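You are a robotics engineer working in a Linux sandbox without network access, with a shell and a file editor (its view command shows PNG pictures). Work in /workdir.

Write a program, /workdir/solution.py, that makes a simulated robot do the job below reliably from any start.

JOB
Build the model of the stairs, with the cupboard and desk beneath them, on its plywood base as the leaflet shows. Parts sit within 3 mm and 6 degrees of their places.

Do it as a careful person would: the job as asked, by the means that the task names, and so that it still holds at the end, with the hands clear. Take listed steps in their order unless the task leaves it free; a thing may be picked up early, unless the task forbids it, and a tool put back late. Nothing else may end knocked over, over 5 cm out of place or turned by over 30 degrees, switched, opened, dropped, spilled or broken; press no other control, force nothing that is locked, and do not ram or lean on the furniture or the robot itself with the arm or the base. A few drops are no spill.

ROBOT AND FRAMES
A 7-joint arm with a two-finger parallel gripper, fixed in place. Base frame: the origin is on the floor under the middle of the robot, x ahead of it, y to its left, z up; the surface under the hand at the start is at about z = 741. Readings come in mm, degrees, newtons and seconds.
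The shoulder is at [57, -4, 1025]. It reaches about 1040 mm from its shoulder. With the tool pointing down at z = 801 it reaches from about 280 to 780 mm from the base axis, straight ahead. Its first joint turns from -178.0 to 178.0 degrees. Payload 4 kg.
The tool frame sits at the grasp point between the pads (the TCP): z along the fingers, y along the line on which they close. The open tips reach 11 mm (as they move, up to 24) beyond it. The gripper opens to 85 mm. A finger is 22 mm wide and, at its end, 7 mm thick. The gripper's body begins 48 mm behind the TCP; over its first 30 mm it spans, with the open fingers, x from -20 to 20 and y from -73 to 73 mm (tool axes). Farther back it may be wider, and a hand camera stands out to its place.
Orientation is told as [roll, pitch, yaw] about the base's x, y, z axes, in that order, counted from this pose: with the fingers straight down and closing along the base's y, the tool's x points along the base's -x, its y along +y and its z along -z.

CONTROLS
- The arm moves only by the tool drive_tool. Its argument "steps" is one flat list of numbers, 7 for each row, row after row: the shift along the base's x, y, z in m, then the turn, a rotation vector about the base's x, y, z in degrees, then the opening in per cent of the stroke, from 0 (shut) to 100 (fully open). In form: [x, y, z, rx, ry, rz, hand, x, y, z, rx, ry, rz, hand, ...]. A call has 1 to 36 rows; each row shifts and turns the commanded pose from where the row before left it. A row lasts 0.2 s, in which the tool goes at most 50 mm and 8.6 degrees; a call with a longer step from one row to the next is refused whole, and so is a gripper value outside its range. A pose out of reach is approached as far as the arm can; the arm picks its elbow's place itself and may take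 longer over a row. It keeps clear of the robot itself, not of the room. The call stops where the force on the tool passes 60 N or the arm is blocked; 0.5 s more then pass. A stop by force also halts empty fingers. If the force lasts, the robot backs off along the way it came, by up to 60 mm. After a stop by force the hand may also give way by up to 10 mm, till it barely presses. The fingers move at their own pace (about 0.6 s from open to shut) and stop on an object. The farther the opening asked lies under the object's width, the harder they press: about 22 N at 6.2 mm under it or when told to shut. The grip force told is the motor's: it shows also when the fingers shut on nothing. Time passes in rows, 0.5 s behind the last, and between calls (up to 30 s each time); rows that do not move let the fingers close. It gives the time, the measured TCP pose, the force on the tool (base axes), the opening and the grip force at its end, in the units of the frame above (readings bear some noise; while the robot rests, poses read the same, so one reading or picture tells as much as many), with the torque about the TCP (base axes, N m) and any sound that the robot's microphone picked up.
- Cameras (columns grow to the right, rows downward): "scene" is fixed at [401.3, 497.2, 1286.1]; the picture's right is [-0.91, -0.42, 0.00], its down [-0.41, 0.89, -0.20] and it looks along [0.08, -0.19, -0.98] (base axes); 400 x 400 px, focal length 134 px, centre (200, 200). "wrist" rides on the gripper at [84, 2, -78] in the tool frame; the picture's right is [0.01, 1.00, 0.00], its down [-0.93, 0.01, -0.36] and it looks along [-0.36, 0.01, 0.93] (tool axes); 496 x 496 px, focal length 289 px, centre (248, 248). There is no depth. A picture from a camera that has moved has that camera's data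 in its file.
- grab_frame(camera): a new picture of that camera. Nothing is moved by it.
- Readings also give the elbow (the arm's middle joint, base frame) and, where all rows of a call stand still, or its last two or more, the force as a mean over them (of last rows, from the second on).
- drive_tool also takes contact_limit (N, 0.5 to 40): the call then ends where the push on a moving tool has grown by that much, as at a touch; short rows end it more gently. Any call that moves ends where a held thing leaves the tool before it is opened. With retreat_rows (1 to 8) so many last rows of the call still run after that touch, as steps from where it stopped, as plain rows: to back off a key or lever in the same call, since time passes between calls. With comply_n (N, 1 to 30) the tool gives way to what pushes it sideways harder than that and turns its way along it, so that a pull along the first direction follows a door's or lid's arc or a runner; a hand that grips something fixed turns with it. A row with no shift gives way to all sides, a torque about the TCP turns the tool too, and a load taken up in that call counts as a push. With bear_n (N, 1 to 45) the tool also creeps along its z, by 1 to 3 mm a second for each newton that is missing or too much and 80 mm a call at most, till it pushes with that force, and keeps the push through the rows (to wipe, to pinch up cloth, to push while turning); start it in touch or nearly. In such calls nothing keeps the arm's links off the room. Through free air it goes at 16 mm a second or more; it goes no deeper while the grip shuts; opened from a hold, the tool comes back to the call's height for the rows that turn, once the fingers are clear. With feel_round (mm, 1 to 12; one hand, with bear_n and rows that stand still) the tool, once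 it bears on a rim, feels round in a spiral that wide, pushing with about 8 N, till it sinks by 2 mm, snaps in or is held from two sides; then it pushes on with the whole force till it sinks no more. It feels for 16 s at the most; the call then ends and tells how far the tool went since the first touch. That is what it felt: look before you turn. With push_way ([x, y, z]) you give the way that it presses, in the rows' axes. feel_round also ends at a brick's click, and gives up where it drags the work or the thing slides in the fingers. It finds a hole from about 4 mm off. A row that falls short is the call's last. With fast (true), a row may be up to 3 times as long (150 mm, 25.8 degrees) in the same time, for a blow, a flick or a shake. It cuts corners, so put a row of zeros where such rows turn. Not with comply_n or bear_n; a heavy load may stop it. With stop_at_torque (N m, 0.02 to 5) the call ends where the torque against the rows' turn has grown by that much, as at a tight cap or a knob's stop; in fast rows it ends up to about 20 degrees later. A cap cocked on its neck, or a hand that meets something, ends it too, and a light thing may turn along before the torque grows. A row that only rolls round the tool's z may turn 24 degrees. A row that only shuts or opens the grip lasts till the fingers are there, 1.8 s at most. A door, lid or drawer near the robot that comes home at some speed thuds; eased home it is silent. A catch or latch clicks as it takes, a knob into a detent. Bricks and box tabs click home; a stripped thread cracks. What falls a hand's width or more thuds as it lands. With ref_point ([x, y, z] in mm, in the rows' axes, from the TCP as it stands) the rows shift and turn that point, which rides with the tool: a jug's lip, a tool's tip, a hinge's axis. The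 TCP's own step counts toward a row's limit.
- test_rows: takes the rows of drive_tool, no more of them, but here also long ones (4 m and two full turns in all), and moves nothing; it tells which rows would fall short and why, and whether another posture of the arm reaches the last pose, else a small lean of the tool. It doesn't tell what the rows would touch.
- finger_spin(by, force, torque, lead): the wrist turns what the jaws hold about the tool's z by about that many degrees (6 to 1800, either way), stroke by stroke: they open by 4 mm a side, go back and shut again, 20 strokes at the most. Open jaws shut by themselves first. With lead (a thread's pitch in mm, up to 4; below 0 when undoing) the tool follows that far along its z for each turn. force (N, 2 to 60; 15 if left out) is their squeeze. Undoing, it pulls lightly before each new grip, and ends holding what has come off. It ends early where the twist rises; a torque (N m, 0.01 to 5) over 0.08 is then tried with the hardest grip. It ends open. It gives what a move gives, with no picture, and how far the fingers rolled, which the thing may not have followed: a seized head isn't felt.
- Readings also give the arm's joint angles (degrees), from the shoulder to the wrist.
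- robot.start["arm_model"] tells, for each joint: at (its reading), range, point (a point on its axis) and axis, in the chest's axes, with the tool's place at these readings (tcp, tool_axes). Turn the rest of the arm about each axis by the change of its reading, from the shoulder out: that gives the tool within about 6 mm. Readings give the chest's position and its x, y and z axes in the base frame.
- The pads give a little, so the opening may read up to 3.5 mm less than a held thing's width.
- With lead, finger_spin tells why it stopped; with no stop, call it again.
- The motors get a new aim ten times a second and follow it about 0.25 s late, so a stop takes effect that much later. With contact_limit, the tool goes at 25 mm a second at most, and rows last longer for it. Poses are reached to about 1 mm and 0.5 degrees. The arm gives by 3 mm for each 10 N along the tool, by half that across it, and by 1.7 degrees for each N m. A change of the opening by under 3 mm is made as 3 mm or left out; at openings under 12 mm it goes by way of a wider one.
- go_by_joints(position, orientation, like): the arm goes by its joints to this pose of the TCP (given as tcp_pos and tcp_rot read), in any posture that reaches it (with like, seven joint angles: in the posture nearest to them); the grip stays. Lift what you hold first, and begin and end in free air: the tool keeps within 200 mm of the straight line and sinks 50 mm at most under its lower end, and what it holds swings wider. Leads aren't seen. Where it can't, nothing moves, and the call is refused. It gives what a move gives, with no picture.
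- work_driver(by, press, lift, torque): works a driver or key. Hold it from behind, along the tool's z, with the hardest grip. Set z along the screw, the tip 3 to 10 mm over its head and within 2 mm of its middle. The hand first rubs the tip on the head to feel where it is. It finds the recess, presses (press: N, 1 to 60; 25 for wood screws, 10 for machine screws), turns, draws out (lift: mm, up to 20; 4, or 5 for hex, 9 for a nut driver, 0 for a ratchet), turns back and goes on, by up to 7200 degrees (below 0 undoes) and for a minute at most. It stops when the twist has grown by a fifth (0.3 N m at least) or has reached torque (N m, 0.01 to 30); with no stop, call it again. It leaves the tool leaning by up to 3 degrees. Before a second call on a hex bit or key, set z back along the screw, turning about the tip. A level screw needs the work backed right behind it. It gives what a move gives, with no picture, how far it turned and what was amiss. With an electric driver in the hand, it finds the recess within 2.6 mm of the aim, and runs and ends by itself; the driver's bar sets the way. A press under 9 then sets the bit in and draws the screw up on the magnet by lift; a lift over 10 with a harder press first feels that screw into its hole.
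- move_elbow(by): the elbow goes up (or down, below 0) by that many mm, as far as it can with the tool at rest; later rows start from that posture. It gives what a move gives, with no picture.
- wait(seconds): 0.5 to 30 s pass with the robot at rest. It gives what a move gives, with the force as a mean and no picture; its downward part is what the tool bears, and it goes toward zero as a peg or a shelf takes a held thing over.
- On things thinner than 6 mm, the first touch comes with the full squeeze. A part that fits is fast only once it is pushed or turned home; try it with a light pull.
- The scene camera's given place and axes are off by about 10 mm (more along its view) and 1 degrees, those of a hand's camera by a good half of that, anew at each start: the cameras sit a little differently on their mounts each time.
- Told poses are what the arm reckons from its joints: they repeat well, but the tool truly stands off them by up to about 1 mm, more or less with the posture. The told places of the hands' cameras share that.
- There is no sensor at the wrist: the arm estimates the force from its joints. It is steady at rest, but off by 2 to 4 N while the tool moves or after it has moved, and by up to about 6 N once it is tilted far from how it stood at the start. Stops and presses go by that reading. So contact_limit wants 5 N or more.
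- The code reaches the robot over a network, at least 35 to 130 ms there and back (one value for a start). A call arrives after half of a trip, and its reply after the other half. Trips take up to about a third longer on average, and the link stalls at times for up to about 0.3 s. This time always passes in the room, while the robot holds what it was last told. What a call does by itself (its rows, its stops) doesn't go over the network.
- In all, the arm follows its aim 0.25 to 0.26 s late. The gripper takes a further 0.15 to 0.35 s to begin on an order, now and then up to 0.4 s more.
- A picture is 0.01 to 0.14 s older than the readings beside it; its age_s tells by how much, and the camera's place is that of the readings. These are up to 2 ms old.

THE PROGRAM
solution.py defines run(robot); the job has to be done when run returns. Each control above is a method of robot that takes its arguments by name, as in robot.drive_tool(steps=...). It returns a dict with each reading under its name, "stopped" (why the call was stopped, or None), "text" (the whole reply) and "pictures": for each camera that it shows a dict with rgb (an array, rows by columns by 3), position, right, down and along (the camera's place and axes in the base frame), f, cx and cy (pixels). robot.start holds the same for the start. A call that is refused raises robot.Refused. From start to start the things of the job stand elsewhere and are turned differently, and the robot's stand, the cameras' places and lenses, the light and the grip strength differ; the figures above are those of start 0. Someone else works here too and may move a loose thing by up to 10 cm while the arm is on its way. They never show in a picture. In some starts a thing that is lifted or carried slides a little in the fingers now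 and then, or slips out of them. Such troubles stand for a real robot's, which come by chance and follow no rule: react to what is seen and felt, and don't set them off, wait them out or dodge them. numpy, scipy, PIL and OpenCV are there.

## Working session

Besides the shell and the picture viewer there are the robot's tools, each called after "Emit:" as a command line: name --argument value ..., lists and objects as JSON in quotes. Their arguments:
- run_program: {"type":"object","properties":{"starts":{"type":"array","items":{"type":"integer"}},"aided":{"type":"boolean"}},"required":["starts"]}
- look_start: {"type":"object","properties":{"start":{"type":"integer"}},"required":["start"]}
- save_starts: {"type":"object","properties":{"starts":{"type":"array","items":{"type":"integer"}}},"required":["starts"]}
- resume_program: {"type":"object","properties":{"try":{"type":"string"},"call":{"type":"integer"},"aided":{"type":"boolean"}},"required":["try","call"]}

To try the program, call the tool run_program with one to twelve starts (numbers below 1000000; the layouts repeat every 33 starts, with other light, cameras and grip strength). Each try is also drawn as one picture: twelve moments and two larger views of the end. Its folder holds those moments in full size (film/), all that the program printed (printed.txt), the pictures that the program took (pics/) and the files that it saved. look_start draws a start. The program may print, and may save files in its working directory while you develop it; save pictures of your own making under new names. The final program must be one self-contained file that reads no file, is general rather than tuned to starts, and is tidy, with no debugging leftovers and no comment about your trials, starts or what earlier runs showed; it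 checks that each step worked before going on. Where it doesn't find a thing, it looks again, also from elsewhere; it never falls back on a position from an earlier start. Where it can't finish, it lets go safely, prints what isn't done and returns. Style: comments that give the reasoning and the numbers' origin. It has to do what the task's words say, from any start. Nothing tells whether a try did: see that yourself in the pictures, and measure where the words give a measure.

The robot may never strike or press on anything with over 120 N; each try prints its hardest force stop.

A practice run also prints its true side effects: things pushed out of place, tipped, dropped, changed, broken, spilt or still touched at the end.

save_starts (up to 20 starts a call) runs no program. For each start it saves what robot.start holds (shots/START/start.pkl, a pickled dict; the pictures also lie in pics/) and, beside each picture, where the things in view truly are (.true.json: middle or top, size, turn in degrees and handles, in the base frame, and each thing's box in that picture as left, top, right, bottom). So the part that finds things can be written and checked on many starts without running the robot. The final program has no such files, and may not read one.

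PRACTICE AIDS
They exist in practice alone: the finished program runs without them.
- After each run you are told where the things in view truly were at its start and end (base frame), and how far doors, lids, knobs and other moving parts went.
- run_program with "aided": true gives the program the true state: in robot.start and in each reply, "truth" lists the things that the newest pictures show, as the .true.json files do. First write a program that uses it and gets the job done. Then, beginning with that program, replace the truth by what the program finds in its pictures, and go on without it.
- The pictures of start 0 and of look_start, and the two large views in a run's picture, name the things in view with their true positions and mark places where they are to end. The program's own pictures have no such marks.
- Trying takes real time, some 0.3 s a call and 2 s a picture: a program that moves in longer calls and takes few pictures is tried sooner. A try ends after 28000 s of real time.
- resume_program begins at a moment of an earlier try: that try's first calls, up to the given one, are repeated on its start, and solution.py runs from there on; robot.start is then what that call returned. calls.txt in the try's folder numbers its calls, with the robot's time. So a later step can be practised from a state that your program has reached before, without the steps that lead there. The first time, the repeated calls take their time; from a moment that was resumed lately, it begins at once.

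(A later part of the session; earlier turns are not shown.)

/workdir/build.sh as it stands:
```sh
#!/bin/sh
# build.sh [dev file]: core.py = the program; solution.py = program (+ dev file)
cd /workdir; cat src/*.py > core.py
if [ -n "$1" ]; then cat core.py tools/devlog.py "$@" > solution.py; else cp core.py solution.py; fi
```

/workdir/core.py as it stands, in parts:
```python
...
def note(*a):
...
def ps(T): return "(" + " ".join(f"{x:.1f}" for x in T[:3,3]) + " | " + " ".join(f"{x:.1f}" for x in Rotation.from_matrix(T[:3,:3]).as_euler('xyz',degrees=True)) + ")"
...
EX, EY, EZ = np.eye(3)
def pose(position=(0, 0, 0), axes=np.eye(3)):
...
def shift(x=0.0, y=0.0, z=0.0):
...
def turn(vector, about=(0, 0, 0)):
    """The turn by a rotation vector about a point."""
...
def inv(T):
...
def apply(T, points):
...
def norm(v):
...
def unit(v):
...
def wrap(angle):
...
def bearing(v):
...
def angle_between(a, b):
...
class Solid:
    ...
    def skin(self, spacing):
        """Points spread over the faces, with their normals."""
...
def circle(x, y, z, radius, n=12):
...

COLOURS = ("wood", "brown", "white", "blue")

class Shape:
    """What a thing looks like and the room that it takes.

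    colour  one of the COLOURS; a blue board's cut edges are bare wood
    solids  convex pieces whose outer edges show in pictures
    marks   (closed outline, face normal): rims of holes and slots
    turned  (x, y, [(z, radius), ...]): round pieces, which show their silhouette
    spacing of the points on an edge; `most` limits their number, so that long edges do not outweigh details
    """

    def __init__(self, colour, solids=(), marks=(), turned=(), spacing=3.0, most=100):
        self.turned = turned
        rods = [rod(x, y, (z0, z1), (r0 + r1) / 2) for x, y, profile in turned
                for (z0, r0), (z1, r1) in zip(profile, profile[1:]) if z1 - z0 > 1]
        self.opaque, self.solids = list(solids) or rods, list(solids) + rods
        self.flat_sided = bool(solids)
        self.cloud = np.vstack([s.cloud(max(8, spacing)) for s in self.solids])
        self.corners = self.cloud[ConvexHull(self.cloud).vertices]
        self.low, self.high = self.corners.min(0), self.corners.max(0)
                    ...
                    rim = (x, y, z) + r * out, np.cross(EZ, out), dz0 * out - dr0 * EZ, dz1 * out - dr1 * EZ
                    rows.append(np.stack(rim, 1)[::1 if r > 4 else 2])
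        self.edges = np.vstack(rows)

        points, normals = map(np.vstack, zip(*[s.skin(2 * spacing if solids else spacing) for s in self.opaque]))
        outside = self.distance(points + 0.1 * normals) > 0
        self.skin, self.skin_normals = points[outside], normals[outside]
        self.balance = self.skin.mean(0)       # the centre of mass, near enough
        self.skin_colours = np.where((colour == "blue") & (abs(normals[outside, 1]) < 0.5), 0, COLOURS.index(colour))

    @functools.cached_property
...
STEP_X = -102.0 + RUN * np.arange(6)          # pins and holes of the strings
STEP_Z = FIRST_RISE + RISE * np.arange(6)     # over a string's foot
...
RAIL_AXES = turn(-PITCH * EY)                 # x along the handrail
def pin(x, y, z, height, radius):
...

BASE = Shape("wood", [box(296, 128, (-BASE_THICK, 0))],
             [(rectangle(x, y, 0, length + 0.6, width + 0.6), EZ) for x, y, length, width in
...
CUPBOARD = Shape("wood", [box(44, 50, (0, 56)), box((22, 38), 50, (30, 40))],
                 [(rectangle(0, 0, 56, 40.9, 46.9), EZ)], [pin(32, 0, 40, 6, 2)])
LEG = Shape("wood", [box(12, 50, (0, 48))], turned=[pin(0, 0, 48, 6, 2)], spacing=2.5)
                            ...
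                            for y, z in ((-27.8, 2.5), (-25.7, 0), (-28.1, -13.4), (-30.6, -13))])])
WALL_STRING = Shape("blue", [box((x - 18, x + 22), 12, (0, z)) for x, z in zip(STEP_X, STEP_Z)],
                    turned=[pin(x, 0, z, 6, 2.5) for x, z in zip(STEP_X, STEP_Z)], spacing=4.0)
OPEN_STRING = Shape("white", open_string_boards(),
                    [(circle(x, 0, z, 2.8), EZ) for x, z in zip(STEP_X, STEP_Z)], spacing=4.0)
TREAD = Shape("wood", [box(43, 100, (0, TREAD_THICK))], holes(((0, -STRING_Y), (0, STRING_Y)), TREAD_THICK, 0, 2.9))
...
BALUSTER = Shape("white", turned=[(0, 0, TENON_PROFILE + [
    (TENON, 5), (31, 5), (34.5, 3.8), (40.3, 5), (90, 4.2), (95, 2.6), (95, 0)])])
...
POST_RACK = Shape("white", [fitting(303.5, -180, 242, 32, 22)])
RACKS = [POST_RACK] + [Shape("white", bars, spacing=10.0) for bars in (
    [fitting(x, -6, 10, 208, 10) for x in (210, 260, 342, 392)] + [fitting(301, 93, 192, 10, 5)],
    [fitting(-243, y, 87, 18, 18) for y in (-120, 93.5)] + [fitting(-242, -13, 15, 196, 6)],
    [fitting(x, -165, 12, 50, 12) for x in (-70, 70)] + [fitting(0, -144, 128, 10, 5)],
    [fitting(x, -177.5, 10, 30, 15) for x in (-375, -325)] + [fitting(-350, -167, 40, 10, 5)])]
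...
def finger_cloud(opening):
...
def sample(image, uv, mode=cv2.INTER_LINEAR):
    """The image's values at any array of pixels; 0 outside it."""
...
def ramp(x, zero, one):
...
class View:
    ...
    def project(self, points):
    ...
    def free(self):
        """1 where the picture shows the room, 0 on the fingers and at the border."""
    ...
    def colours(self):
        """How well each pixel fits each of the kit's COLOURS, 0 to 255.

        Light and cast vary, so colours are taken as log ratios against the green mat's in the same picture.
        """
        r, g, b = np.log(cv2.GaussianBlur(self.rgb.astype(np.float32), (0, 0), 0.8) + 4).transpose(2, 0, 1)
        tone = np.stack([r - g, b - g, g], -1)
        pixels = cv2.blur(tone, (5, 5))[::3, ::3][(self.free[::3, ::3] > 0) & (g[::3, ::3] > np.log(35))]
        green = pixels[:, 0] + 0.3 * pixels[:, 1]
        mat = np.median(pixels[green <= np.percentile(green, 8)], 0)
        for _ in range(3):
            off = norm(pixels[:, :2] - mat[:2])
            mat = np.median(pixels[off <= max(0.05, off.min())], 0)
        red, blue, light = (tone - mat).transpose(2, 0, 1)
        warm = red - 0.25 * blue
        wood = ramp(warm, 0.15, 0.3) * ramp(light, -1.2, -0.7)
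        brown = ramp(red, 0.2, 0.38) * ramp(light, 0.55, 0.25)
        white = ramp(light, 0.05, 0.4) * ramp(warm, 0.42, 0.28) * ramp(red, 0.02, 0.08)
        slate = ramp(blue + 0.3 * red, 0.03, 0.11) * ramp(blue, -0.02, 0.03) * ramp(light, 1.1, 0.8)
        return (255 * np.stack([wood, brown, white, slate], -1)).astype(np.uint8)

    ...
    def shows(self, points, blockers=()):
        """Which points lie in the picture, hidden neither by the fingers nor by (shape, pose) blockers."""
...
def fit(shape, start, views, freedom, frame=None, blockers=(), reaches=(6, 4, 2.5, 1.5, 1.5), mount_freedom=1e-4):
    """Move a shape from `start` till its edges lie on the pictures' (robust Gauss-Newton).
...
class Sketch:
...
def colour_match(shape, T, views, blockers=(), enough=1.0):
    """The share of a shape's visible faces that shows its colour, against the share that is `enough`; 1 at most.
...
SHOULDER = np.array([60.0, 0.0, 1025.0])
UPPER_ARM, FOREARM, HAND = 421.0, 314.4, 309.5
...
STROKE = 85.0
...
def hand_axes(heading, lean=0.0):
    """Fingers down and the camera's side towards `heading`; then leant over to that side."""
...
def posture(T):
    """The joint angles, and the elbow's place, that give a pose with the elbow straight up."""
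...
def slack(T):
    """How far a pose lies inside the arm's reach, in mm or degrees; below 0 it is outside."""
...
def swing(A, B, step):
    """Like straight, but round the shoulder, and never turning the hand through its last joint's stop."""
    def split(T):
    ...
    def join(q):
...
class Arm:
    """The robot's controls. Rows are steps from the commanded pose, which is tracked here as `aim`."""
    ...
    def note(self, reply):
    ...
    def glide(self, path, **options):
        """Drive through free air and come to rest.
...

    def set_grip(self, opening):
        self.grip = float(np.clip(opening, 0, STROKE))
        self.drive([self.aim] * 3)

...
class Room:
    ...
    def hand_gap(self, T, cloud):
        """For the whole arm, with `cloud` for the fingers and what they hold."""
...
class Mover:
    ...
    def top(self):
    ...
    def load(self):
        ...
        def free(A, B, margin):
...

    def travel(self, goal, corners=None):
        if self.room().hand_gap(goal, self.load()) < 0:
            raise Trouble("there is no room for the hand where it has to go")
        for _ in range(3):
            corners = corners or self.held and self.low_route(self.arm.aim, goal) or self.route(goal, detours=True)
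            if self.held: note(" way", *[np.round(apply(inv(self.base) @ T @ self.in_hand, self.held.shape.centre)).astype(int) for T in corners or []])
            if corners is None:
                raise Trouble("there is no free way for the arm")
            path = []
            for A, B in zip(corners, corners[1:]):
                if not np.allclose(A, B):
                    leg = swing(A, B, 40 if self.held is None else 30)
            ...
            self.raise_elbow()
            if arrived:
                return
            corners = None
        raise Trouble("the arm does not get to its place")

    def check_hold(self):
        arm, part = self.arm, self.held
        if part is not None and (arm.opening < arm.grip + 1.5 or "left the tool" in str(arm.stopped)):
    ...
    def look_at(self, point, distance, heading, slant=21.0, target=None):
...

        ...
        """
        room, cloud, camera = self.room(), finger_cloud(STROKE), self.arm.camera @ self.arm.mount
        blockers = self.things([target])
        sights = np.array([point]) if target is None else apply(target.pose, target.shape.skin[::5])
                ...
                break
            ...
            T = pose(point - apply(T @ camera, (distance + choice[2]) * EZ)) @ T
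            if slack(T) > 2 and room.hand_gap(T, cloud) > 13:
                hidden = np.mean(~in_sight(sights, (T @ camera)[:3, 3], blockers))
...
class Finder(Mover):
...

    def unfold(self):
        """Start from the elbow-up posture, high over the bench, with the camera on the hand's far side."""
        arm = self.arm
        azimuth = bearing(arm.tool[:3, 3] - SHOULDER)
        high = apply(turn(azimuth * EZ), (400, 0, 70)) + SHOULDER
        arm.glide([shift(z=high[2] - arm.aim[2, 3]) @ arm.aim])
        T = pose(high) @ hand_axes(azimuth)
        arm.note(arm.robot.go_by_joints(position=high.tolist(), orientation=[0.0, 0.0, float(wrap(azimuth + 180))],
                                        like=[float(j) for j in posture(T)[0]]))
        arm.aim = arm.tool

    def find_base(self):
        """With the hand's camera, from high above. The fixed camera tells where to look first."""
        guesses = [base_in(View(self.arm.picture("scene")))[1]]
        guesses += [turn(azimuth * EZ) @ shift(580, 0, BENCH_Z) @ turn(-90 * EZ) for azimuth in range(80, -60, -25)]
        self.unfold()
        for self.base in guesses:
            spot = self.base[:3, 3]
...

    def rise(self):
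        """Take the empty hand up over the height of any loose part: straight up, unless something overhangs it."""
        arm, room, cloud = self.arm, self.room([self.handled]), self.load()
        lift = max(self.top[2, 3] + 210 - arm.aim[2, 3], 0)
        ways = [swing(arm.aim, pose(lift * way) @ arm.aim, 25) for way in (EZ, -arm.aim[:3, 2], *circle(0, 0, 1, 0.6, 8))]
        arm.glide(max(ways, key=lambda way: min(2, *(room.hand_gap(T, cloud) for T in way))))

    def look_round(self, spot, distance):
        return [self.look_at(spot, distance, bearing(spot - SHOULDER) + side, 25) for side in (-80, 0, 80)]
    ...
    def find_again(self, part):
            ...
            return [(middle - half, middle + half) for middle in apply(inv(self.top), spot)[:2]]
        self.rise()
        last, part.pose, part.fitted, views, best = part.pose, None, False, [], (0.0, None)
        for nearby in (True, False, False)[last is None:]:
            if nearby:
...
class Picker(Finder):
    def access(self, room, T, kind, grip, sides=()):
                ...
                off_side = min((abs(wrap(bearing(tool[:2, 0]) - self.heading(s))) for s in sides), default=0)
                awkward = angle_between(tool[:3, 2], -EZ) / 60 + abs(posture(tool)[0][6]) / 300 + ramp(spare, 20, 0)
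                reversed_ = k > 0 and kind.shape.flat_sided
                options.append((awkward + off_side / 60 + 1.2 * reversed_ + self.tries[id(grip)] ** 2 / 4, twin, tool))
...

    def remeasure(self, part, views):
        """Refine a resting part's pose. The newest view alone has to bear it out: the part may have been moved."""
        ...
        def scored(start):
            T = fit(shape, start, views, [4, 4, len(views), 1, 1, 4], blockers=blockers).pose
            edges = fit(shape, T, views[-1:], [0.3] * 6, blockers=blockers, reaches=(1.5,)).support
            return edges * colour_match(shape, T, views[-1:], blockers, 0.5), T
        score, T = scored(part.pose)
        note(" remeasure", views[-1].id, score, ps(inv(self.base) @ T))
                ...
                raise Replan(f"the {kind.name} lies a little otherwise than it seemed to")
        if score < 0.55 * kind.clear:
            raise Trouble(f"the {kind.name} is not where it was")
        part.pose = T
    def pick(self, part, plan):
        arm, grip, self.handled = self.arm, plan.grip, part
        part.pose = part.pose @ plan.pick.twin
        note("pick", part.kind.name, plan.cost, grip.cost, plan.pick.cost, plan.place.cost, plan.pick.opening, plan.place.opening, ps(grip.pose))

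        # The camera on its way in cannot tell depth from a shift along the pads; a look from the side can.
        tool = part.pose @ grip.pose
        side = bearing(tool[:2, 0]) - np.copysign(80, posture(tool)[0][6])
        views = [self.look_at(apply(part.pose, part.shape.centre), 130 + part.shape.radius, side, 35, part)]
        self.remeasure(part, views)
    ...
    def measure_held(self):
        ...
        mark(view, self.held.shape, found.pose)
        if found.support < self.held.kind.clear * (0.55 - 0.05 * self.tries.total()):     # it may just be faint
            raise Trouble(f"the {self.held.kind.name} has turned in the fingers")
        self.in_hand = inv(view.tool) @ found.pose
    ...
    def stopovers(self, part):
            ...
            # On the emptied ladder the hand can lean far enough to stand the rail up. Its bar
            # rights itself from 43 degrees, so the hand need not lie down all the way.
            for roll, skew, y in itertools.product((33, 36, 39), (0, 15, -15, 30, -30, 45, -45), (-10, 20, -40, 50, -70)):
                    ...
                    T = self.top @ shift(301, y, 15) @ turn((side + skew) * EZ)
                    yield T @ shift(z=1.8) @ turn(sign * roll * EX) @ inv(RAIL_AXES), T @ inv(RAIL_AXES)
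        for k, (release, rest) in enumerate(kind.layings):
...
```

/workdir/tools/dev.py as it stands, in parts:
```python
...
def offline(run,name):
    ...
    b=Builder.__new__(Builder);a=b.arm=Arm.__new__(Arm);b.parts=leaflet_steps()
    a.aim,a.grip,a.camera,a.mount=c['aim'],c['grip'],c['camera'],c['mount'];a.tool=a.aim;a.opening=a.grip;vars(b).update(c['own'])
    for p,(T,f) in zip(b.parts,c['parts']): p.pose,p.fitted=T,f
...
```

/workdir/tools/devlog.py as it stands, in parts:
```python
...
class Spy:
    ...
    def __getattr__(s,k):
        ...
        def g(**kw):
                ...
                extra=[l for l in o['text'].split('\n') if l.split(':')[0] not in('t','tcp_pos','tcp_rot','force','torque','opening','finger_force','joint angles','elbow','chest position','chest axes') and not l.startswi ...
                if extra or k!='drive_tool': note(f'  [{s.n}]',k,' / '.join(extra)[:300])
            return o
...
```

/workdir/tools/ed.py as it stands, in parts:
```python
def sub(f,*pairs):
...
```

View /workdir/v/a.png

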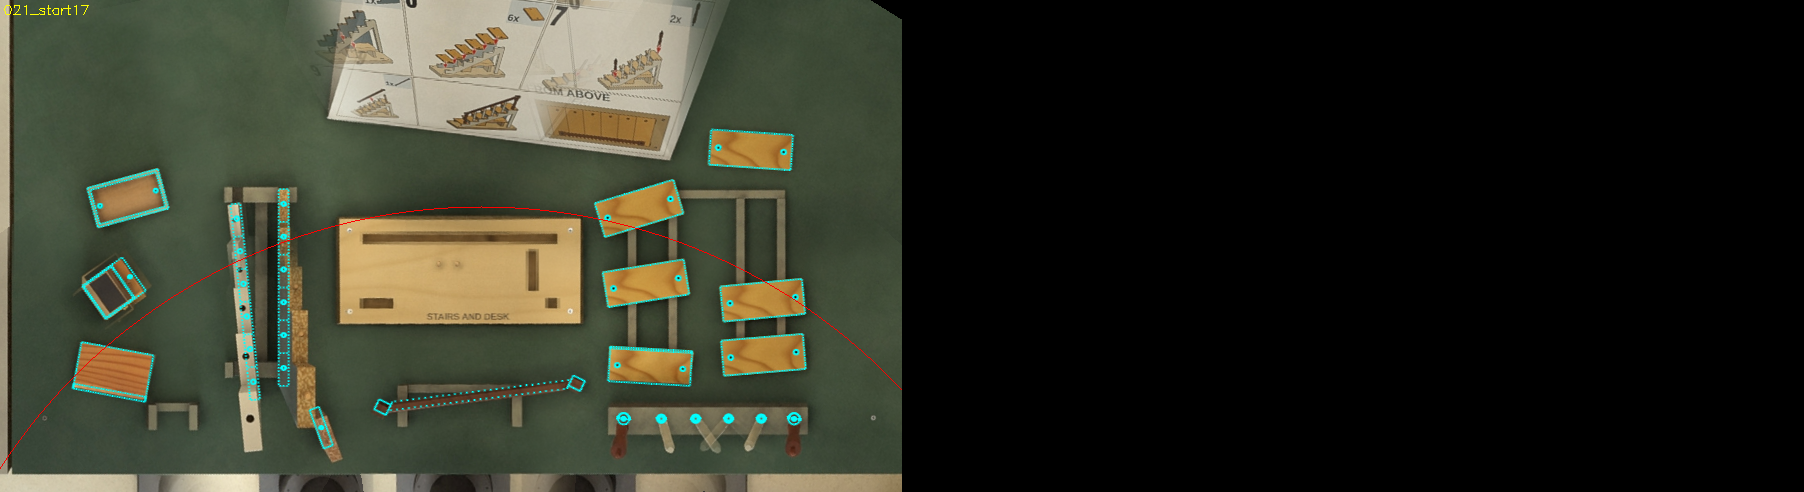

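```bash
cd /workdir; cat > tools/e8.py <<'E'
def fk(j):
    T=pose(SHOULDER)@turn(j[0]*EZ)@turn(j[1]*EY)@shift(z=UPPER_ARM)@turn(-j[2]*EZ)@turn(j[3]*EY)@shift(z=FOREARM)
    return T@turn(-j[4]*EZ)@turn(j[5]*EY)@shift(z=HAND)@turn((180-j[6])*EZ)
def run(robot):
    arm=Arm(robot);out=[]
    J=lambda:' '.join(str(int(x)) for x in arm.joints)
    def go(T,like):
        e=Rotation.from_matrix(T[:3,:3]@np.diag([-1.,1,-1])).as_euler('xyz',degrees=True)
        try: arm.note(robot.go_by_joints(position=T[:3,3].tolist(),orientation=e.tolist(),like=[float(x) for x in like]));arm.aim=arm.tool;return True
        except robot.Refused as e: out.append('X'+str(e)[:12]);return False
    az=bearing(arm.tool[:3,3]-SHOULDER);out.append('fk '+ps(inv(arm.tool)@fk(arm.joints)))
    def home():
        for r,h,da,hd in ((400,70,0,0),(400,70,0,60),(400,70,-30,0),(450,130,0,0),(350,150,0,0),(400,70,30,0),(500,200,0,0)):
            T=pose(SHOULDER)@turn((az+da)*EZ)@shift(r,0,h)@hand_axes(hd)
            if go(T,posture(T)[0]): break
        out.append('home '+J())
    arm.glide([shift(z=1095-arm.aim[2,3])@arm.aim]);home();az=40;home()
    for j in ([40,5,0,120,10,-25,20],[40,15,0,105,-100,-40,-60],[40,15,0,85,165,-78,120]):
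        if go(fk(j),j): out.append('| flip '+J());home()
    for j in ([40,15,0,105,-100,-40,-60],[40,15,0,85,165,-78,120]):
        if go(fk(j),j):
            out.append('| FLIP '+J());a=np.array(arm.joints)
            for b in ([a[0],0,0,110,a[4],-50,a[6]],[a[0],0,0,110,0,-50,0],[a[0],0,0,110,0,70,0]):
                ok=arm.glide([fk(a+(b-a)*s) for s in np.linspace(0,1,30)]);a=np.array(b);out.append(f'{int(ok)}: '+J())
    print('; '.join(out))
E
./build.sh; cat core.py tools/e8.py > solution.py
```

```text
(no output)
```

Emit:
run_program --starts '[35,36,52]' --aided true

```text
start 35: the program ran to its end; ended at 110 s after 18 calls; force stops 0; side effects: none; picture: runs/023_start35/film.png
truly, at the start (base frame, mm): model cupboard middle [169.0, 835.0, 773.0], turned -179.0 degrees; model desk leg middle [50.0, 506.0, 772.0], turned -44.0 degrees; model desk well middle [-55.0, 774.0, 752.0], turned 22.0 degrees; model desk lid middle [-78.0, 602.0, 758.0], turned -38.0 degrees; wall string middle [115.0, 655.0, 830.0], turned -126.0 degrees; open string middle [72.0, 665.0, 824.0], turned -122.0 degrees; stair tread middle [423.0, 330.0, 758.0], turned 35.0 degrees; newel post middle [494.0, 184.0, 804.0], turned -36.0 degrees; stair tread middle [557.0, 242.0, 758.0], turned 68.0 degrees; baluster middle [429.0, 231.0, 798.0], turned -36.0 degrees; stair tread middle [501.0, 402.0, 758.0], turned 42.0 degrees; baluster middle [461.0, 207.0, 798.0], turned -36.0 degrees; stair tread middle [590.0, 326.0, 758.0], turned 47.0 degrees; baluster middle [358.0, 282.0, 798.0], turned -36.0 degrees; stair tread middle [527.0, 473.0, 758.0], turned 60.0 degrees; baluster middle [526.0, 160.0, 798.0], turned -36.0 degrees
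truly, at the end (base frame, mm): model cupboard middle [169.0, 835.0, 773.0], turned -179.0 degrees; model desk leg middle [50.0, 506.0, 772.0], turned -44.0 degrees; model desk well middle [-55.0, 774.0, 752.0], turned 22.0 degrees; model desk lid middle [-78.0, 602.0, 758.0], turned -38.0 degrees; wall string middle [115.0, 655.0, 830.0], turned -126.0 degrees; open string middle [72.0, 665.0, 824.0], turned -122.0 degrees; stair tread middle [423.0, 330.0, 758.0], turned 35.0 degrees; newel post middle [494.0, 184.0, 804.0], turned -36.0 degrees; stair tread middle [557.0, 242.0, 758.0], turned 68.0 degrees; baluster middle [429.0, 231.0, 798.0], turned -36.0 degrees; stair tread middle [501.0, 402.0, 758.0], turned 42.0 degrees; baluster middle [461.0, 207.0, 798.0], turned -36.0 degrees; stair tread middle [590.0, 326.0, 758.0], turned 47.0 degrees; baluster middle [358.0, 282.0, 798.0], turned -36.0 degrees; stair tread middle [527.0, 473.0, 758.0], turned 60.0 degrees; baluster middle [526.0, 160.0, 798.0], turned -36.0 degrees
fk (-1.7 0.5 -0.8 | -0.1 -0.1 0.0); Xit found no ; Xit found no ; home 67 11 1 84 0 84 0; home 39 11 0 84 0 83 0; | flip 40 4 1 119 11 -24 18; home 36 12 -3 83 0 84 0; | flip 40 14 0 105 -99 -39 -60; home 37 12 -3 83 0 84 0; | flip 38 14 -2 85 165 -77 119; home 37 12 -3 83 0 84 0; Xit found no ; | FLIP 40 15 1 85 164 -78 120; 1: 41 0 0 109 164 -50 120; 1: 37 0 -2 109 0 -50 0; 1: 34 0 -5 110 0 69 0

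start 36: the program ran to its end; ended at 103 s after 18 calls; force stops 0; side effects: none; picture: runs/023_start36/film.png
truly, at the start (base frame, mm): model cupboard middle [437.0, 553.0, 770.0], turned -31.0 degrees; model desk leg middle [178.0, 468.0, 769.0], turned -25.0 degrees; model desk well middle [122.0, 734.0, 749.0], turned 67.0 degrees; model desk lid middle [362.0, 793.0, 745.0], turned -112.0 degrees; wall string middle [210.0, 623.0, 827.0], turned 40.0 degrees; open string middle [269.0, 584.0, 823.0], turned 34.0 degrees; stair tread middle [487.0, 211.0, 755.0], turned 51.0 degrees; newel post middle [473.0, 62.0, 801.0], turned -50.0 degrees; stair tread middle [562.0, 82.0, 755.0], turned 45.0 degrees; baluster middle [447.0, 93.0, 795.0], turned -50.0 degrees; stair tread middle [552.0, 249.0, 755.0], turned 35.0 degrees; baluster middle [420.0, 125.0, 795.0], turned -50.0 degrees; stair tread middle [631.0, 134.0, 755.0], turned 38.0 degrees; baluster middle [391.0, 160.0, 795.0], turned -50.0 degrees; stair tread middle [605.0, 295.0, 755.0], turned 33.0 degrees; baluster middle [525.0, 1.0, 795.0], turned -50.0 degrees
truly, at the end (base frame, mm): model cupboard middle [437.0, 553.0, 770.0], turned -31.0 degrees; model desk leg middle [178.0, 468.0, 769.0], turned -25.0 degrees; model desk well middle [122.0, 734.0, 749.0], turned 67.0 degrees; model desk lid middle [362.0, 793.0, 745.0], turned -112.0 degrees; wall string middle [210.0, 623.0, 827.0], turned 40.0 degrees; open string middle [269.0, 584.0, 823.0], turned 34.0 degrees; stair tread middle [487.0, 211.0, 755.0], turned 51.0 degrees; newel post middle [473.0, 62.0, 801.0], turned -50.0 degrees; stair tread middle [562.0, 82.0, 755.0], turned 45.0 degrees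; baluster middle [447.0, 93.0, 795.0], turned -50.0 degrees; stair tread middle [552.0, 249.0, 755.0], turned 35.0 degrees; baluster middle [420.0, 125.0, 795.0], turned -50.0 degrees; stair tread middle [631.0, 134.0, 755.0], turned 38.0 degrees; baluster middle [391.0, 160.0, 795.0], turned -50.0 degrees; stair tread middle [605.0, 295.0, 755.0], turned 33.0 degrees; stair tread middle [691.0, 205.0, 755.0], turned 24.0 degrees
fk (4.2 -14.3 8.8 | 0.0 0.1 0.1); home -2 11 1 84 0 84 0; home 38 12 -1 83 0 84 0; | flip 40 4 1 119 11 -24 18; home 37 12 -2 83 0 84 0; | flip 40 14 1 105 -100 -39 -59; home 39 11 0 83 0 84 0; Xit found no ; | FLIP 40 14 1 105 -99 -39 -60; 1: 41 0 0 109 -100 -50 -59; 1: 39 0 -1 110 0 -50 0; 1: 35 0 -4 110 0 69 0; | FLIP 38 14 -2 84 165 -77 119; 1: 36 0 -1 109 165 -50 120; 1: 33 0 -4 109 0 -49 0; 1: 31 0 -7 109 0 69 0

start 52: the program ran to its end; ended at 103 s after 18 calls; force stops 0; side effects: none; picture: runs/023_start52/film.png
truly, at the start (base frame, mm): model cupboard middle [219.0, 758.0, 768.0], turned 49.0 degrees; model desk leg middle [251.0, 445.0, 767.0], turned -47.0 degrees; model desk well middle [299.0, 718.0, 747.0], turned 60.0 degrees; model desk lid middle [96.0, 647.0, 743.0], turned 68.0 degrees; wall string middle [284.0, 622.0, 822.0], turned 34.0 degrees; open string middle [361.0, 595.0, 819.0], turned 54.0 degrees; stair tread middle [557.0, 235.0, 750.0], turned 54.0 degrees; newel post middle [604.0, 87.0, 798.0], turned -46.0 degrees; stair tread middle [686.0, 137.0, 753.0], turned 30.0 degrees; baluster middle [576.0, 116.0, 792.0], turned -46.0 degrees; stair tread middle [660.0, 265.0, 753.0], turned 51.0 degrees; baluster middle [515.0, 179.0, 792.0], turned -46.0 degrees; stair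 tread middle [762.0, 166.0, 753.0], turned 49.0 degrees; baluster middle [632.0, 58.0, 792.0], turned -46.0 degrees; stair tread middle [703.0, 329.0, 753.0], turned 43.0 degrees; baluster middle [659.0, 30.0, 792.0], turned -46.0 degrees
truly, at the end (base frame, mm): model cupboard middle [219.0, 758.0, 768.0], turned 49.0 degrees; model desk leg middle [251.0, 445.0, 767.0], turned -47.0 degrees; model desk well middle [299.0, 718.0, 747.0], turned 60.0 degrees; model desk lid middle [96.0, 647.0, 743.0], turned 68.0 degrees; wall string middle [284.0, 622.0, 822.0], turned 34.0 degrees; open string middle [361.0, 595.0, 819.0], turned 54.0 degrees; stair tread middle [557.0, 235.0, 750.0], turned 54.0 degrees; newel post middle [604.0, 87.0, 798.0], turned -46.0 degrees; stair tread middle [686.0, 137.0, 753.0], turned 30.0 degrees; baluster middle [576.0, 116.0, 792.0], turned -46.0 degrees; stair tread middle [660.0, 265.0, 753.0], turned 51.0 degrees; baluster middle [515.0, 179.0, 792.0], turned -46.0 degrees; stair tread middle [762.0, 166.0, 753.0], turned 49.0 degrees; stair tread middle [703.0, 329.0, 753.0], turned 43.0 degrees; stair tread middle [806.0, 249.0, 753.0], turned 53.0 degrees; newel post middle [547.0, 146.0, 798.0], turned -46.0 degrees
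fk (0.4 -14.8 -9.0 | 0.0 -0.0 0.0); home -10 12 -2 83 0 84 0; home 36 12 -3 83 0 84 0; | flip 40 4 1 119 11 -24 19; home 38 12 -1 83 0 84 0; | flip 41 15 1 104 -100 -39 -59; home 40 11 0 83 0 84 0; Xit found no ; | FLIP 40 14 1 105 -99 -39 -60; 1: 41 0 0 109 -100 -49 -59; 1: 39 0 -1 109 0 -50 0; 1: 35 0 -4 109 0 69 0; | FLIP 37 15 -3 85 166 -77 119; 1: 35 0 -1 109 165 -50 119; 1: 32 0 -5 109 0 -49 0; 1: 30 0 -7 109 0 70 0
```

```bash
cd /workdir/tools; rm -rf ../runs/023* ../runs/022*; cat > t26.py <<'E'
from dev import *
import core,glob,re
S=collections.defaultdict(list)
for d in sorted(glob.glob('/workdir/runs/01[1357]*')+glob.glob('/workdir/runs/02[1-9]*')):
    run=d.split('/')[-1]
    try: D,V=load(run)
    except Exception: continue
    L=open(d+'/notes.txt').read().split('\n');M={i:(k,T) for i,k,T in D['marks'][::-1]}
    for a,b in zip(L,L[1:]):
        if a.startswith(' remeasure') and b.startswith(' remeasure'):
            for w,l in enumerate((a,b)):
                i=int(l.split()[1])
                if i not in M: continue
                k,T=M[i];s=getattr(core,k);bl=[(r,D['base']) for r in RACKS]
                e=fit(s,T,[V[i]],[0.3]*6,blockers=bl,reaches=(1.5,)).support;c=colour_match(s,T,[V[i]],bl,1.0)
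                f=[]
                for dd in (25,50):
                  for way in circle(0,0,0,dd,4):
                    U=fit(s,pose(way)@T,[V[i]],[4,4,1,1,1,4],blockers=bl).pose
                    f.append((fit(s,U,[V[i]],[0.3]*6,blockers=bl,reaches=(1.5,)).support,colour_match(s,U,[V[i]],bl,1.0)))
                S[k,w].append((e,c,run[-7:],i,f))
pickle.dump(S,open('/tmp/S.pkl','wb'))
for k in sorted(S):
    a=np.array([x[:2] for x in S[k]]);f=np.array([y for x in S[k] for y in x[4]])
    print(k,len(a),'edge',np.percentile(a[:,0],[0,5,50]),'col',np.percentile(a[:,1],[0,5,50]),'false edge',np.percentile(f[:,0],[50,90,99]),min(S[k])[2:4],min(S[k],key=lambda x:x[1])[2:4])
E
timeout 570 python3 t26.py
```

```text
('BALUSTER', 0) 82 edge [0.58 0.62 0.75] col [0.5  0.57 0.85] false edge [0.13 0.27 0.43] ('start18', 113) ('start15', 98)
('BALUSTER', 1) 82 edge [0.54 0.59 0.72] col [0.1  0.12 0.82] false edge [0.11 0.25 0.37] ('start15', 164) ('start33', 189)
('CUPBOARD', 0) 43 edge [0.71 0.73 0.82] col [0.38 0.49 0.67] false edge [0.1  0.18 0.26] ('_start0', 19) ('start19', 35)
('CUPBOARD', 1) 43 edge [0.66 0.76 0.88] col [0.21 0.22 0.49] false edge [0.09 0.19 0.33] ('_start9', 19) ('start38', 78)
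('LEG', 0) 26 edge [0.61 0.64 0.76] col [0.94 0.96 0.98] false edge [0.12 0.24 0.3 ] ('start10', 25) ('start13', 35)
('LEG', 1) 26 edge [0.6  0.62 0.71] col [0.96 0.96 0.96] false edge [0.09 0.22 0.34] ('start18', 87) ('start18', 87)
('LID', 0) 15 edge [0.58 0.71 0.89] col [0.99 0.99 0.99] false edge [0.21 0.4  0.49] ('start17', 64) ('start39', 39)
('LID', 1) 15 edge [0.29 0.61 0.8 ] col [0.94 0.97 0.99] false edge [0.15 0.25 0.39] ('start17', 65) ('start17', 65)
('NEWEL', 0) 30 edge [0.54 0.55 0.67] col [0.94 0.94 0.98] false edge [0.11 0.19 0.27] ('start11', 151) ('_start0', 134)
('NEWEL', 1) 30 edge [0.45 0.49 0.58] col [0.96 0.97 0.98] false edge [0.09 0.17 0.23] ('start18', 138) ('start16', 124)
('OPEN_STRING', 0) 24 edge [0.75 0.78 0.84] col [0.82 0.82 0.94] false edge [0.15 0.23 0.32] ('start18', 62) ('_start9', 48)
('OPEN_STRING', 1) 24 edge [0.68 0.77 0.85] col [0.63 0.67 0.73] false edge [0.13 0.34 0.48] ('start18', 63) ('_start9', 49)
('RAIL', 0) 11 edge [0.31 0.4  0.62] col [0.85 0.9  0.96] false edge [0.14 0.26 0.33] ('start12', 146) ('start12', 146)
('RAIL', 1) 11 edge [0.29 0.41 0.66] col [0.87 0.9  0.97] false edge [0.1  0.24 0.41] ('start12', 147) ('start12', 147)
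('TREAD', 0) 133 edge [0.68 0.78 0.9 ] col [0.93 0.97 0.98] false edge [0.11 0.29 0.5 ] ('start18', 77) ('start39', 87)
('TREAD', 1) 133 edge [0.77 0.83 0.92] col [0.97 0.97 0.98] false edge [0.08 0.26 0.39] ('start11', 116) ('start19', 117)
('WALL_STRING', 0) 38 edge [0.51 0.62 0.68] col [0.91 0.95 0.97] false edge [0.18 0.25 0.44] ('start18', 53) ('_start0', 53)
('WALL_STRING', 1) 38 edge [0.58 0.59 0.7 ] col [0.91 0.93 0.95] false edge [0.17 0.37 0.45] ('start18', 22) ('_start5', 43)
('WELL', 0) 32 edge [0.8  0.81 0.9 ] col [0.98 0.98 0.99] false edge [0.14 0.27 0.43] ('start17', 40) ('start16', 33)
('WELL', 1) 32 edge [0.02 0.04 0.91] col [0.   0.1  0.98] false edge [0.12 0.28 0.41] ('_start6', 32) ('start17', 34)
```

```bash
cd /workdir/tools; cat > t27.py <<'E'
from dev import *
import core,glob,re
def tones(v):
    r, g, b = np.log(cv2.GaussianBlur(v.rgb.astype(np.float32), (0, 0), 0.8) + 4).transpose(2, 0, 1)
    tone = np.stack([r - g, b - g, g], -1)
    pixels = cv2.blur(tone, (5, 5))[::3, ::3][(v.free[::3, ::3] > 0) & (g[::3, ::3] > np.log(35))]
    green = pixels[:, 0] + 0.3 * pixels[:, 1]
    mat = np.median(pixels[green <= np.percentile(green, 8)], 0)
    for _ in range(3):
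        off = norm(pixels[:, :2] - mat[:2]); mat = np.median(pixels[off <= max(0.05, off.min())], 0)
    return (tone-mat).astype(np.float32),mat
def med(v,s,T,sel=None):
    t,mat=tones(v);eye=apply(inv(T),v.eye);f=(unit(eye-s.skin)*s.skin_normals).sum(1)>0.4
    if sel is not None: f&=sel
    p=apply(T,s.skin[f]);p=p[v.shows(p)]
    return np.median(sample(t,v.project(p)),0) if len(p) else np.zeros(3)*np.nan,mat
for d in sorted(glob.glob('/workdir/runs/01[1357]*')+glob.glob('/workdir/runs/02[1-9]*')):
    run=d.split('/')[-1]
    try: D,V=load(run)
    except Exception: continue
    L=open(d+'/notes.txt').read().split('\n');M={i:(k,T) for i,k,T in D['marks'][::-1]};ids=[int(l.split()[1]) for l in L if l.startswith(' remeasure')]
    B=[med(V[i],BALUSTER,M[i][1],BALUSTER.skin[:,2]>25) for i in ids if M[i][0]=='BALUSTER']
    C=[med(V[i],CUPBOARD,M[i][1],CUPBOARD.skin[:,2]>55.9)[0] for i in ids if M[i][0]=='CUPBOARD']
    W=[med(V[i],TREAD,M[i][1])[0] for i in ids if M[i][0]=='TREAD']
    R=[med(V[i],POST_RACK,D['base'])[0] for i in ids if M[i][0]=='BALUSTER']
    O=[med(V[i],OPEN_STRING,M[i][1])[0] for i in ids if M[i][0]=='OPEN_STRING']
    if B: print(run[-7:],'mat',np.median([b[1] for b in B],0)[:2],'bal',np.nanmedian([b[0] for b in B],0),'%.2f %.2f'%(np.nanmax([b[0][0]-.25*b[0][1] for b in B]),np.nanmin([b[0][2] for b in B])),'rack',np.nanmedian(R,0),'tread',np.nanmedian(W,0),'open',np.nanmedian(O,0),'top',np.nanmedian(C,0))
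E
timeout 570 python3 t27.py
```

```text
_start1 mat [-0.11 -0.27] bal [0.25 0.03 0.26] 0.26 0.21 rack [0.21 0.16 0.1 ] tread [ 0.44 -0.5   0.53] open [0.23 0.09 0.55] top [ 0.27  0.19 -0.49]
start12 mat [-0.17 -0.22] bal [0.21 0.01 0.35] 0.22 0.29 rack [0.17 0.11 0.22] tread [ 0.52 -0.41  0.3 ] open [0.2  0.09 0.59] top [ 0.24  0.19 -0.72]
_start4 mat [-0.08 -0.24] bal [0.24 0.05 0.37] 0.23 0.32 rack [0.14 0.01 0.11] tread [ 0.49 -0.8   0.47] open [0.22 0.04 0.5 ] top [ 0.25  0.11 -0.46]
_start5 mat [-0.13 -0.22] bal [0.23 0.02 0.46] 0.23 0.39 rack [ 0.21 -0.01  0.17] tread [ 0.47 -0.41  0.61] open [0.23 0.02 0.5 ] top [ 0.24  0.12 -0.2 ]
_start6 mat [-0.07 -0.21] bal [0.17 0.07 0.41] 0.17 0.22 rack [0.14 0.13 0.33] tread [ 0.52 -0.2   0.41] open [0.19 0.13 0.54] top [ 0.19  0.15 -0.4 ]
_start7 mat [-0.26 -0.23] bal [ 0.27 -0.03  0.46] 0.29 0.36 rack [ 0.19 -0.03  0.42] tread [ 0.52 -0.35  0.52] open [0.27 0.07 0.52] top [ 0.29  0.08 -0.39]
_start9 mat [-0.12 -0.2 ] bal [ 0.22 -0.04  0.47] 0.24 0.34 rack [0.18 0.1  0.15] tread [ 0.44 -0.46  0.44] open [0.21 0.03 0.33] top [ 0.24  0.14 -0.73]
_start0 mat [-0.13 -0.2 ] bal [ 0.17 -0.08  0.43] 0.21 0.35 rack [0.15 0.   0.25] tread [ 0.4  -0.39  0.48] open [0.16 0.03 0.49] top [ 0.21  0.07 -0.29]
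start11 mat [-0.19 -0.32] bal [ 0.27 -0.03  0.32] 0.28 0.24 rack [ 0.16 -0.04  0.08] tread [ 0.6  -0.33  0.35] open [0.28 0.06 0.64] top [ 0.26  0.15 -0.32]
start13 mat [-0.08 -0.19] bal [ 0.19 -0.01  0.51] 0.21 0.43 rack [0.18 0.01 0.19] tread [ 0.39 -0.43  0.43] open [0.18 0.1  0.52] top [ 0.19  0.18 -0.43]
start15 mat [-0.15 -0.31] bal [0.16 0.04 0.32] 0.16 0.22 rack [0.1  0.03 0.26] tread [ 0.48 -0.52  0.35] open [0.18 0.04 0.43] top [ 0.2   0.18 -0.54]
start17 mat [-0.16 -0.27] bal [0.23 0.03 0.53] 0.23 0.36 rack [0.2  0.03 0.31] tread [ 0.47 -0.52  0.41] open [0.23 0.06 0.53] top [ 0.25  0.16 -0.36]
start19 mat [-0.07 -0.24] bal [ 0.21 -0.01  0.45] 0.26 0.37 rack [ 0.13 -0.05  0.29] tread [ 0.4  -0.82  0.66] open [0.16 0.04 0.71] top [ 0.18  0.08 -0.32]
_start2 mat [-0.15 -0.27] bal [0.25 0.07 0.54] 0.25 0.51 rack [ 0.14 -0.06  0.23] tread [ 0.49 -0.68  0.43] open [0.24 0.09 0.55] top [ 0.27  0.15 -0.33]
start16 mat [-0.1  -0.16] bal [0.21 0.04 0.47] 0.22 0.41 rack [ 0.14 -0.03  0.3 ] tread [ 0.48 -0.62  0.43] open [0.24 0.04 0.63] top [ 0.24  0.14 -0.48]
start18 mat [-0.18 -0.32] bal [0.21 0.11 0.52] 0.20 0.44 rack [0.14 0.12 0.34] tread [ 0.45 -0.3   0.46] open [0.21 0.15 0.63] top [ 0.21  0.16 -0.28]
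start19 mat [-0.07 -0.24] bal [ 0.21 -0.01  0.42] 0.23 0.30 rack [ 0.13 -0.05  0.3 ] tread [ 0.4  -0.81  0.66] open [0.16 0.04 0.69] top [ 0.18  0.09 -0.28]
start33 mat [-0.09 -0.19] bal [0.22 0.04 0.21] 0.21 0.08 rack [0.15 0.03 0.04] tread [ 0.39 -0.45  0.3 ] open [0.21 0.05 0.52] top [ 0.23  0.1  -0.61]
start39 mat [-0.14 -0.31] bal [ 0.19 -0.07  0.36] 0.23 0.19 rack [0.15 0.01 0.28] tread [ 0.46 -0.62  0.53] open [0.18 0.   0.61] top [ 0.18  0.09 -0.46]
```

```bash
cd /workdir/tools; cat ed.py; python3 - <<'E'
from ed import sub
sub('10','''COLOURS = ("wood", "brown", "white", "blue")''','''COLOURS = ("wood", "brown", "white", "slate")''',
'''    colour  one of the COLOURS; a blue board's cut edges are bare wood
''','''    colour  one of the COLOURS; the faces whose normals are listed as `slate` have that colour instead
''','marks=(), turned=(), spacing=3.0, most=100):','marks=(), turned=(), slate=(), spacing=3.0, most=100):',
'''        self.skin_colours = np.where((colour == "blue") & (abs(normals[outside, 1]) < 0.5), 0, COLOURS.index(colour))
''','''        self.skin_colours = np.full(len(self.skin), COLOURS.index(colour))
        for normal in slate:
            self.skin_colours[self.skin @ normal > (self.corners @ normal).max() - 0.1] = COLOURS.index("slate")
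''')
sub('20','[pin(32, 0, 40, 6, 2)])','[pin(32, 0, 40, 6, 2)], slate=[EZ])','Shape("blue", ','Shape("wood", ','for x, z in zip(STEP_X, STEP_Z)], spacing=4.0)\nOPEN','for x, z in zip(STEP_X, STEP_Z)], slate=[EY, -EY], spacing=4.0)\nOPEN')
sub('30','ramp(light, 0.05, 0.4) * ramp(warm, 0.42, 0.28) * ramp(red, 0.02, 0.08)','ramp(light, -0.15, 0.2) * ramp(warm, 0.42, 0.28) * ramp(red, 0.05, 0.13)')
sub('50','''    def set_grip(self, opening):''','''    def unfold(self):
        """Go high over the bench and into the posture that the reach tests reckon with.

        The arm may start in another, and its wrist may turn over when the hand has been in line with the forearm.
        """
        self.glide(swing(self.aim, shift(z=max(SHOULDER[2] + 70 - self.aim[2, 3], 0)) @ self.aim, 40))
        azimuth = bearing(self.tool[:3, 3] - SHOULDER)
        for height, radius, aside in itertools.product((70, 150), (400, 480), (0, -30, 30, -60, 60)):
            T = pose(SHOULDER) @ turn((azimuth + aside) * EZ) @ shift(radius, 0, height) @ hand_axes(0)
            with contextlib.suppress(self.robot.Refused):
                self.note(self.robot.go_by_joints(position=T[:3, 3].tolist(), like=list(map(float, posture(T)[0])),
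                                                  orientation=[0.0, 0.0, float(wrap(azimuth + aside + 180))]))
                self.aim = self.tool
                return

    def set_grip(self, opening):''')
sub('70',('    def unfold(self):','    def find_base'),'','        self.unfold()\n','        self.arm.unfold()\n',
('    def rise(self):','    def look_round'),'')
sub('60','''    def travel(self, goal, corners=None):''','''    def rise(self):
        """Take the empty hand up over the height of any loose part: straight up, unless something overhangs it."""
        arm, room, cloud = self.arm, self.room([self.handled]), self.load()
        lift = max(self.top[2, 3] + 210 - arm.aim[2, 3], 0)
        ways = [swing(arm.aim, pose(lift * way) @ arm.aim, 25) for way in (EZ, -arm.aim[:3, 2], *circle(0, 0, 1, 0.6, 8))]
        arm.glide(max(ways, key=lambda way: min(2, *(room.hand_gap(T, cloud) for T in way))))

    def travel(self, goal, corners=None):''',
'''            if arrived:
                return
            corners = None
''','''            if arrived:
                return
            if self.held is None:
                self.rise()
                self.arm.unfold()
            corners = None
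''',
'''        room, cloud, camera = self.room(), finger_cloud(STROKE), self.arm.camera @ self.arm.mount
''','''        if self.arm.joints[5] < 0 or abs(self.arm.joints[4]) > 110:      # the wrist has turned over, or is about to
            self.rise()
            self.arm.unfold()
        room, cloud, camera = self.room(), finger_cloud(STROKE), self.arm.camera @ self.arm.mount
''','if slack(T) > 2 and room.hand_gap(T, cloud) > 13:','if slack(T) > 2 and abs(posture(T)[0][4]) < 100 and room.hand_gap(T, cloud) > 13:')
sub('80','''                awkward = angle_between(tool[:3, 2], -EZ) / 60 + abs(posture(tool)[0][6]) / 300 + ramp(spare, 20, 0)
''','''                j5, _, j7 = np.abs(posture(tool)[0][4:])
                awkward = angle_between(tool[:3, 2], -EZ) / 60 + ramp(j5, 80, 120) + j7 / 300 + ramp(spare, 20, 0)
''','''            edges = fit(shape, T, views[-1:], [0.3] * 6, blockers=blockers, reaches=(1.5,)).support
            return edges * colour_match(shape, T, views[-1:], blockers, 0.5), T
''','''            return fit(shape, T, views[-1:], [0.3] * 6, blockers=blockers, reaches=(1.5,)).support, T
''','''        if score < 0.55 * kind.clear:
''','''        if score < self.least_support(part):
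''','''    def remeasure(self, part, views):''','''    def least_support(self, part):
        """How much of its outline has to show for a part to count as seen. After each failure less: it may just be faint."""
        return part.kind.clear * (0.67 - 0.07 * self.tries.total())

    def remeasure(self, part, views):''',
'''        if found.support < self.held.kind.clear * (0.55 - 0.05 * self.tries.total()):     # it may just be faint
''','''        if found.support < 0.85 * self.least_support(self.held):
''','''        tool = part.pose @ grip.pose
        self.tries[id(grip)] += 1
''','''        tool = part.pose @ grip.pose
''','''        part.pose = part.pose @ plan.pick.twin
''','''        part.pose = part.pose @ plan.pick.twin
        self.tries[id(grip)] += 1
''','''so the hand need not lie down all the way.''','''so the hand need not lie down all the way. It rolls a centimetre then.''',
'''turn(sign * roll * EX) @ inv(RAIL_AXES), T @ inv(RAIL_AXES)''','''turn(sign * roll * EX) @ inv(RAIL_AXES), T @ shift(y=9.5 * sign) @ inv(RAIL_AXES)''')
sub('90','''        self.rise()
        arm.glide([arm.aim])
''','''        if self.base is not None:
            self.rise()
        arm.glide([arm.aim])
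''')
s=open('devlog.py').read()
s=s.replace("' / '.join(extra)[:300])","' / '.join(extra)[:300].replace('out of reach, approached as far as the arm can:','OOR'),[int(x) for x in o['joint angles']])")
open('devlog.py','w').write(s)
s=open('dev.py').read()
s=s.replace("a.tool=a.aim;","a.tool=a.aim;a.joints=posture(a.aim)[0];")
open('dev.py','w').write(s)
E
cd ..; ./build.sh; python3 -c "
from core import *
for s in (CUPBOARD,WALL_STRING): print(np.bincount(s.skin_colours))"
```

```text
def sub(f,*pairs):
    import glob
    f,=glob.glob(f'/workdir/src/{f}*');s=open(f).read()
    for a,b in zip(pairs[::2],pairs[1::2]):
        if isinstance(a,tuple):
            i=s.index(a[0]);j=s.index(a[1],i) if a[1] else len(s);s=s[:i]+b+s[j:]
        else:
            assert s.count(a)==1,(s.count(a),a);s=s.replace(a,b)
    open(f,'w').write(s)
[404   0   0  62]
[153   0   0 698]
```

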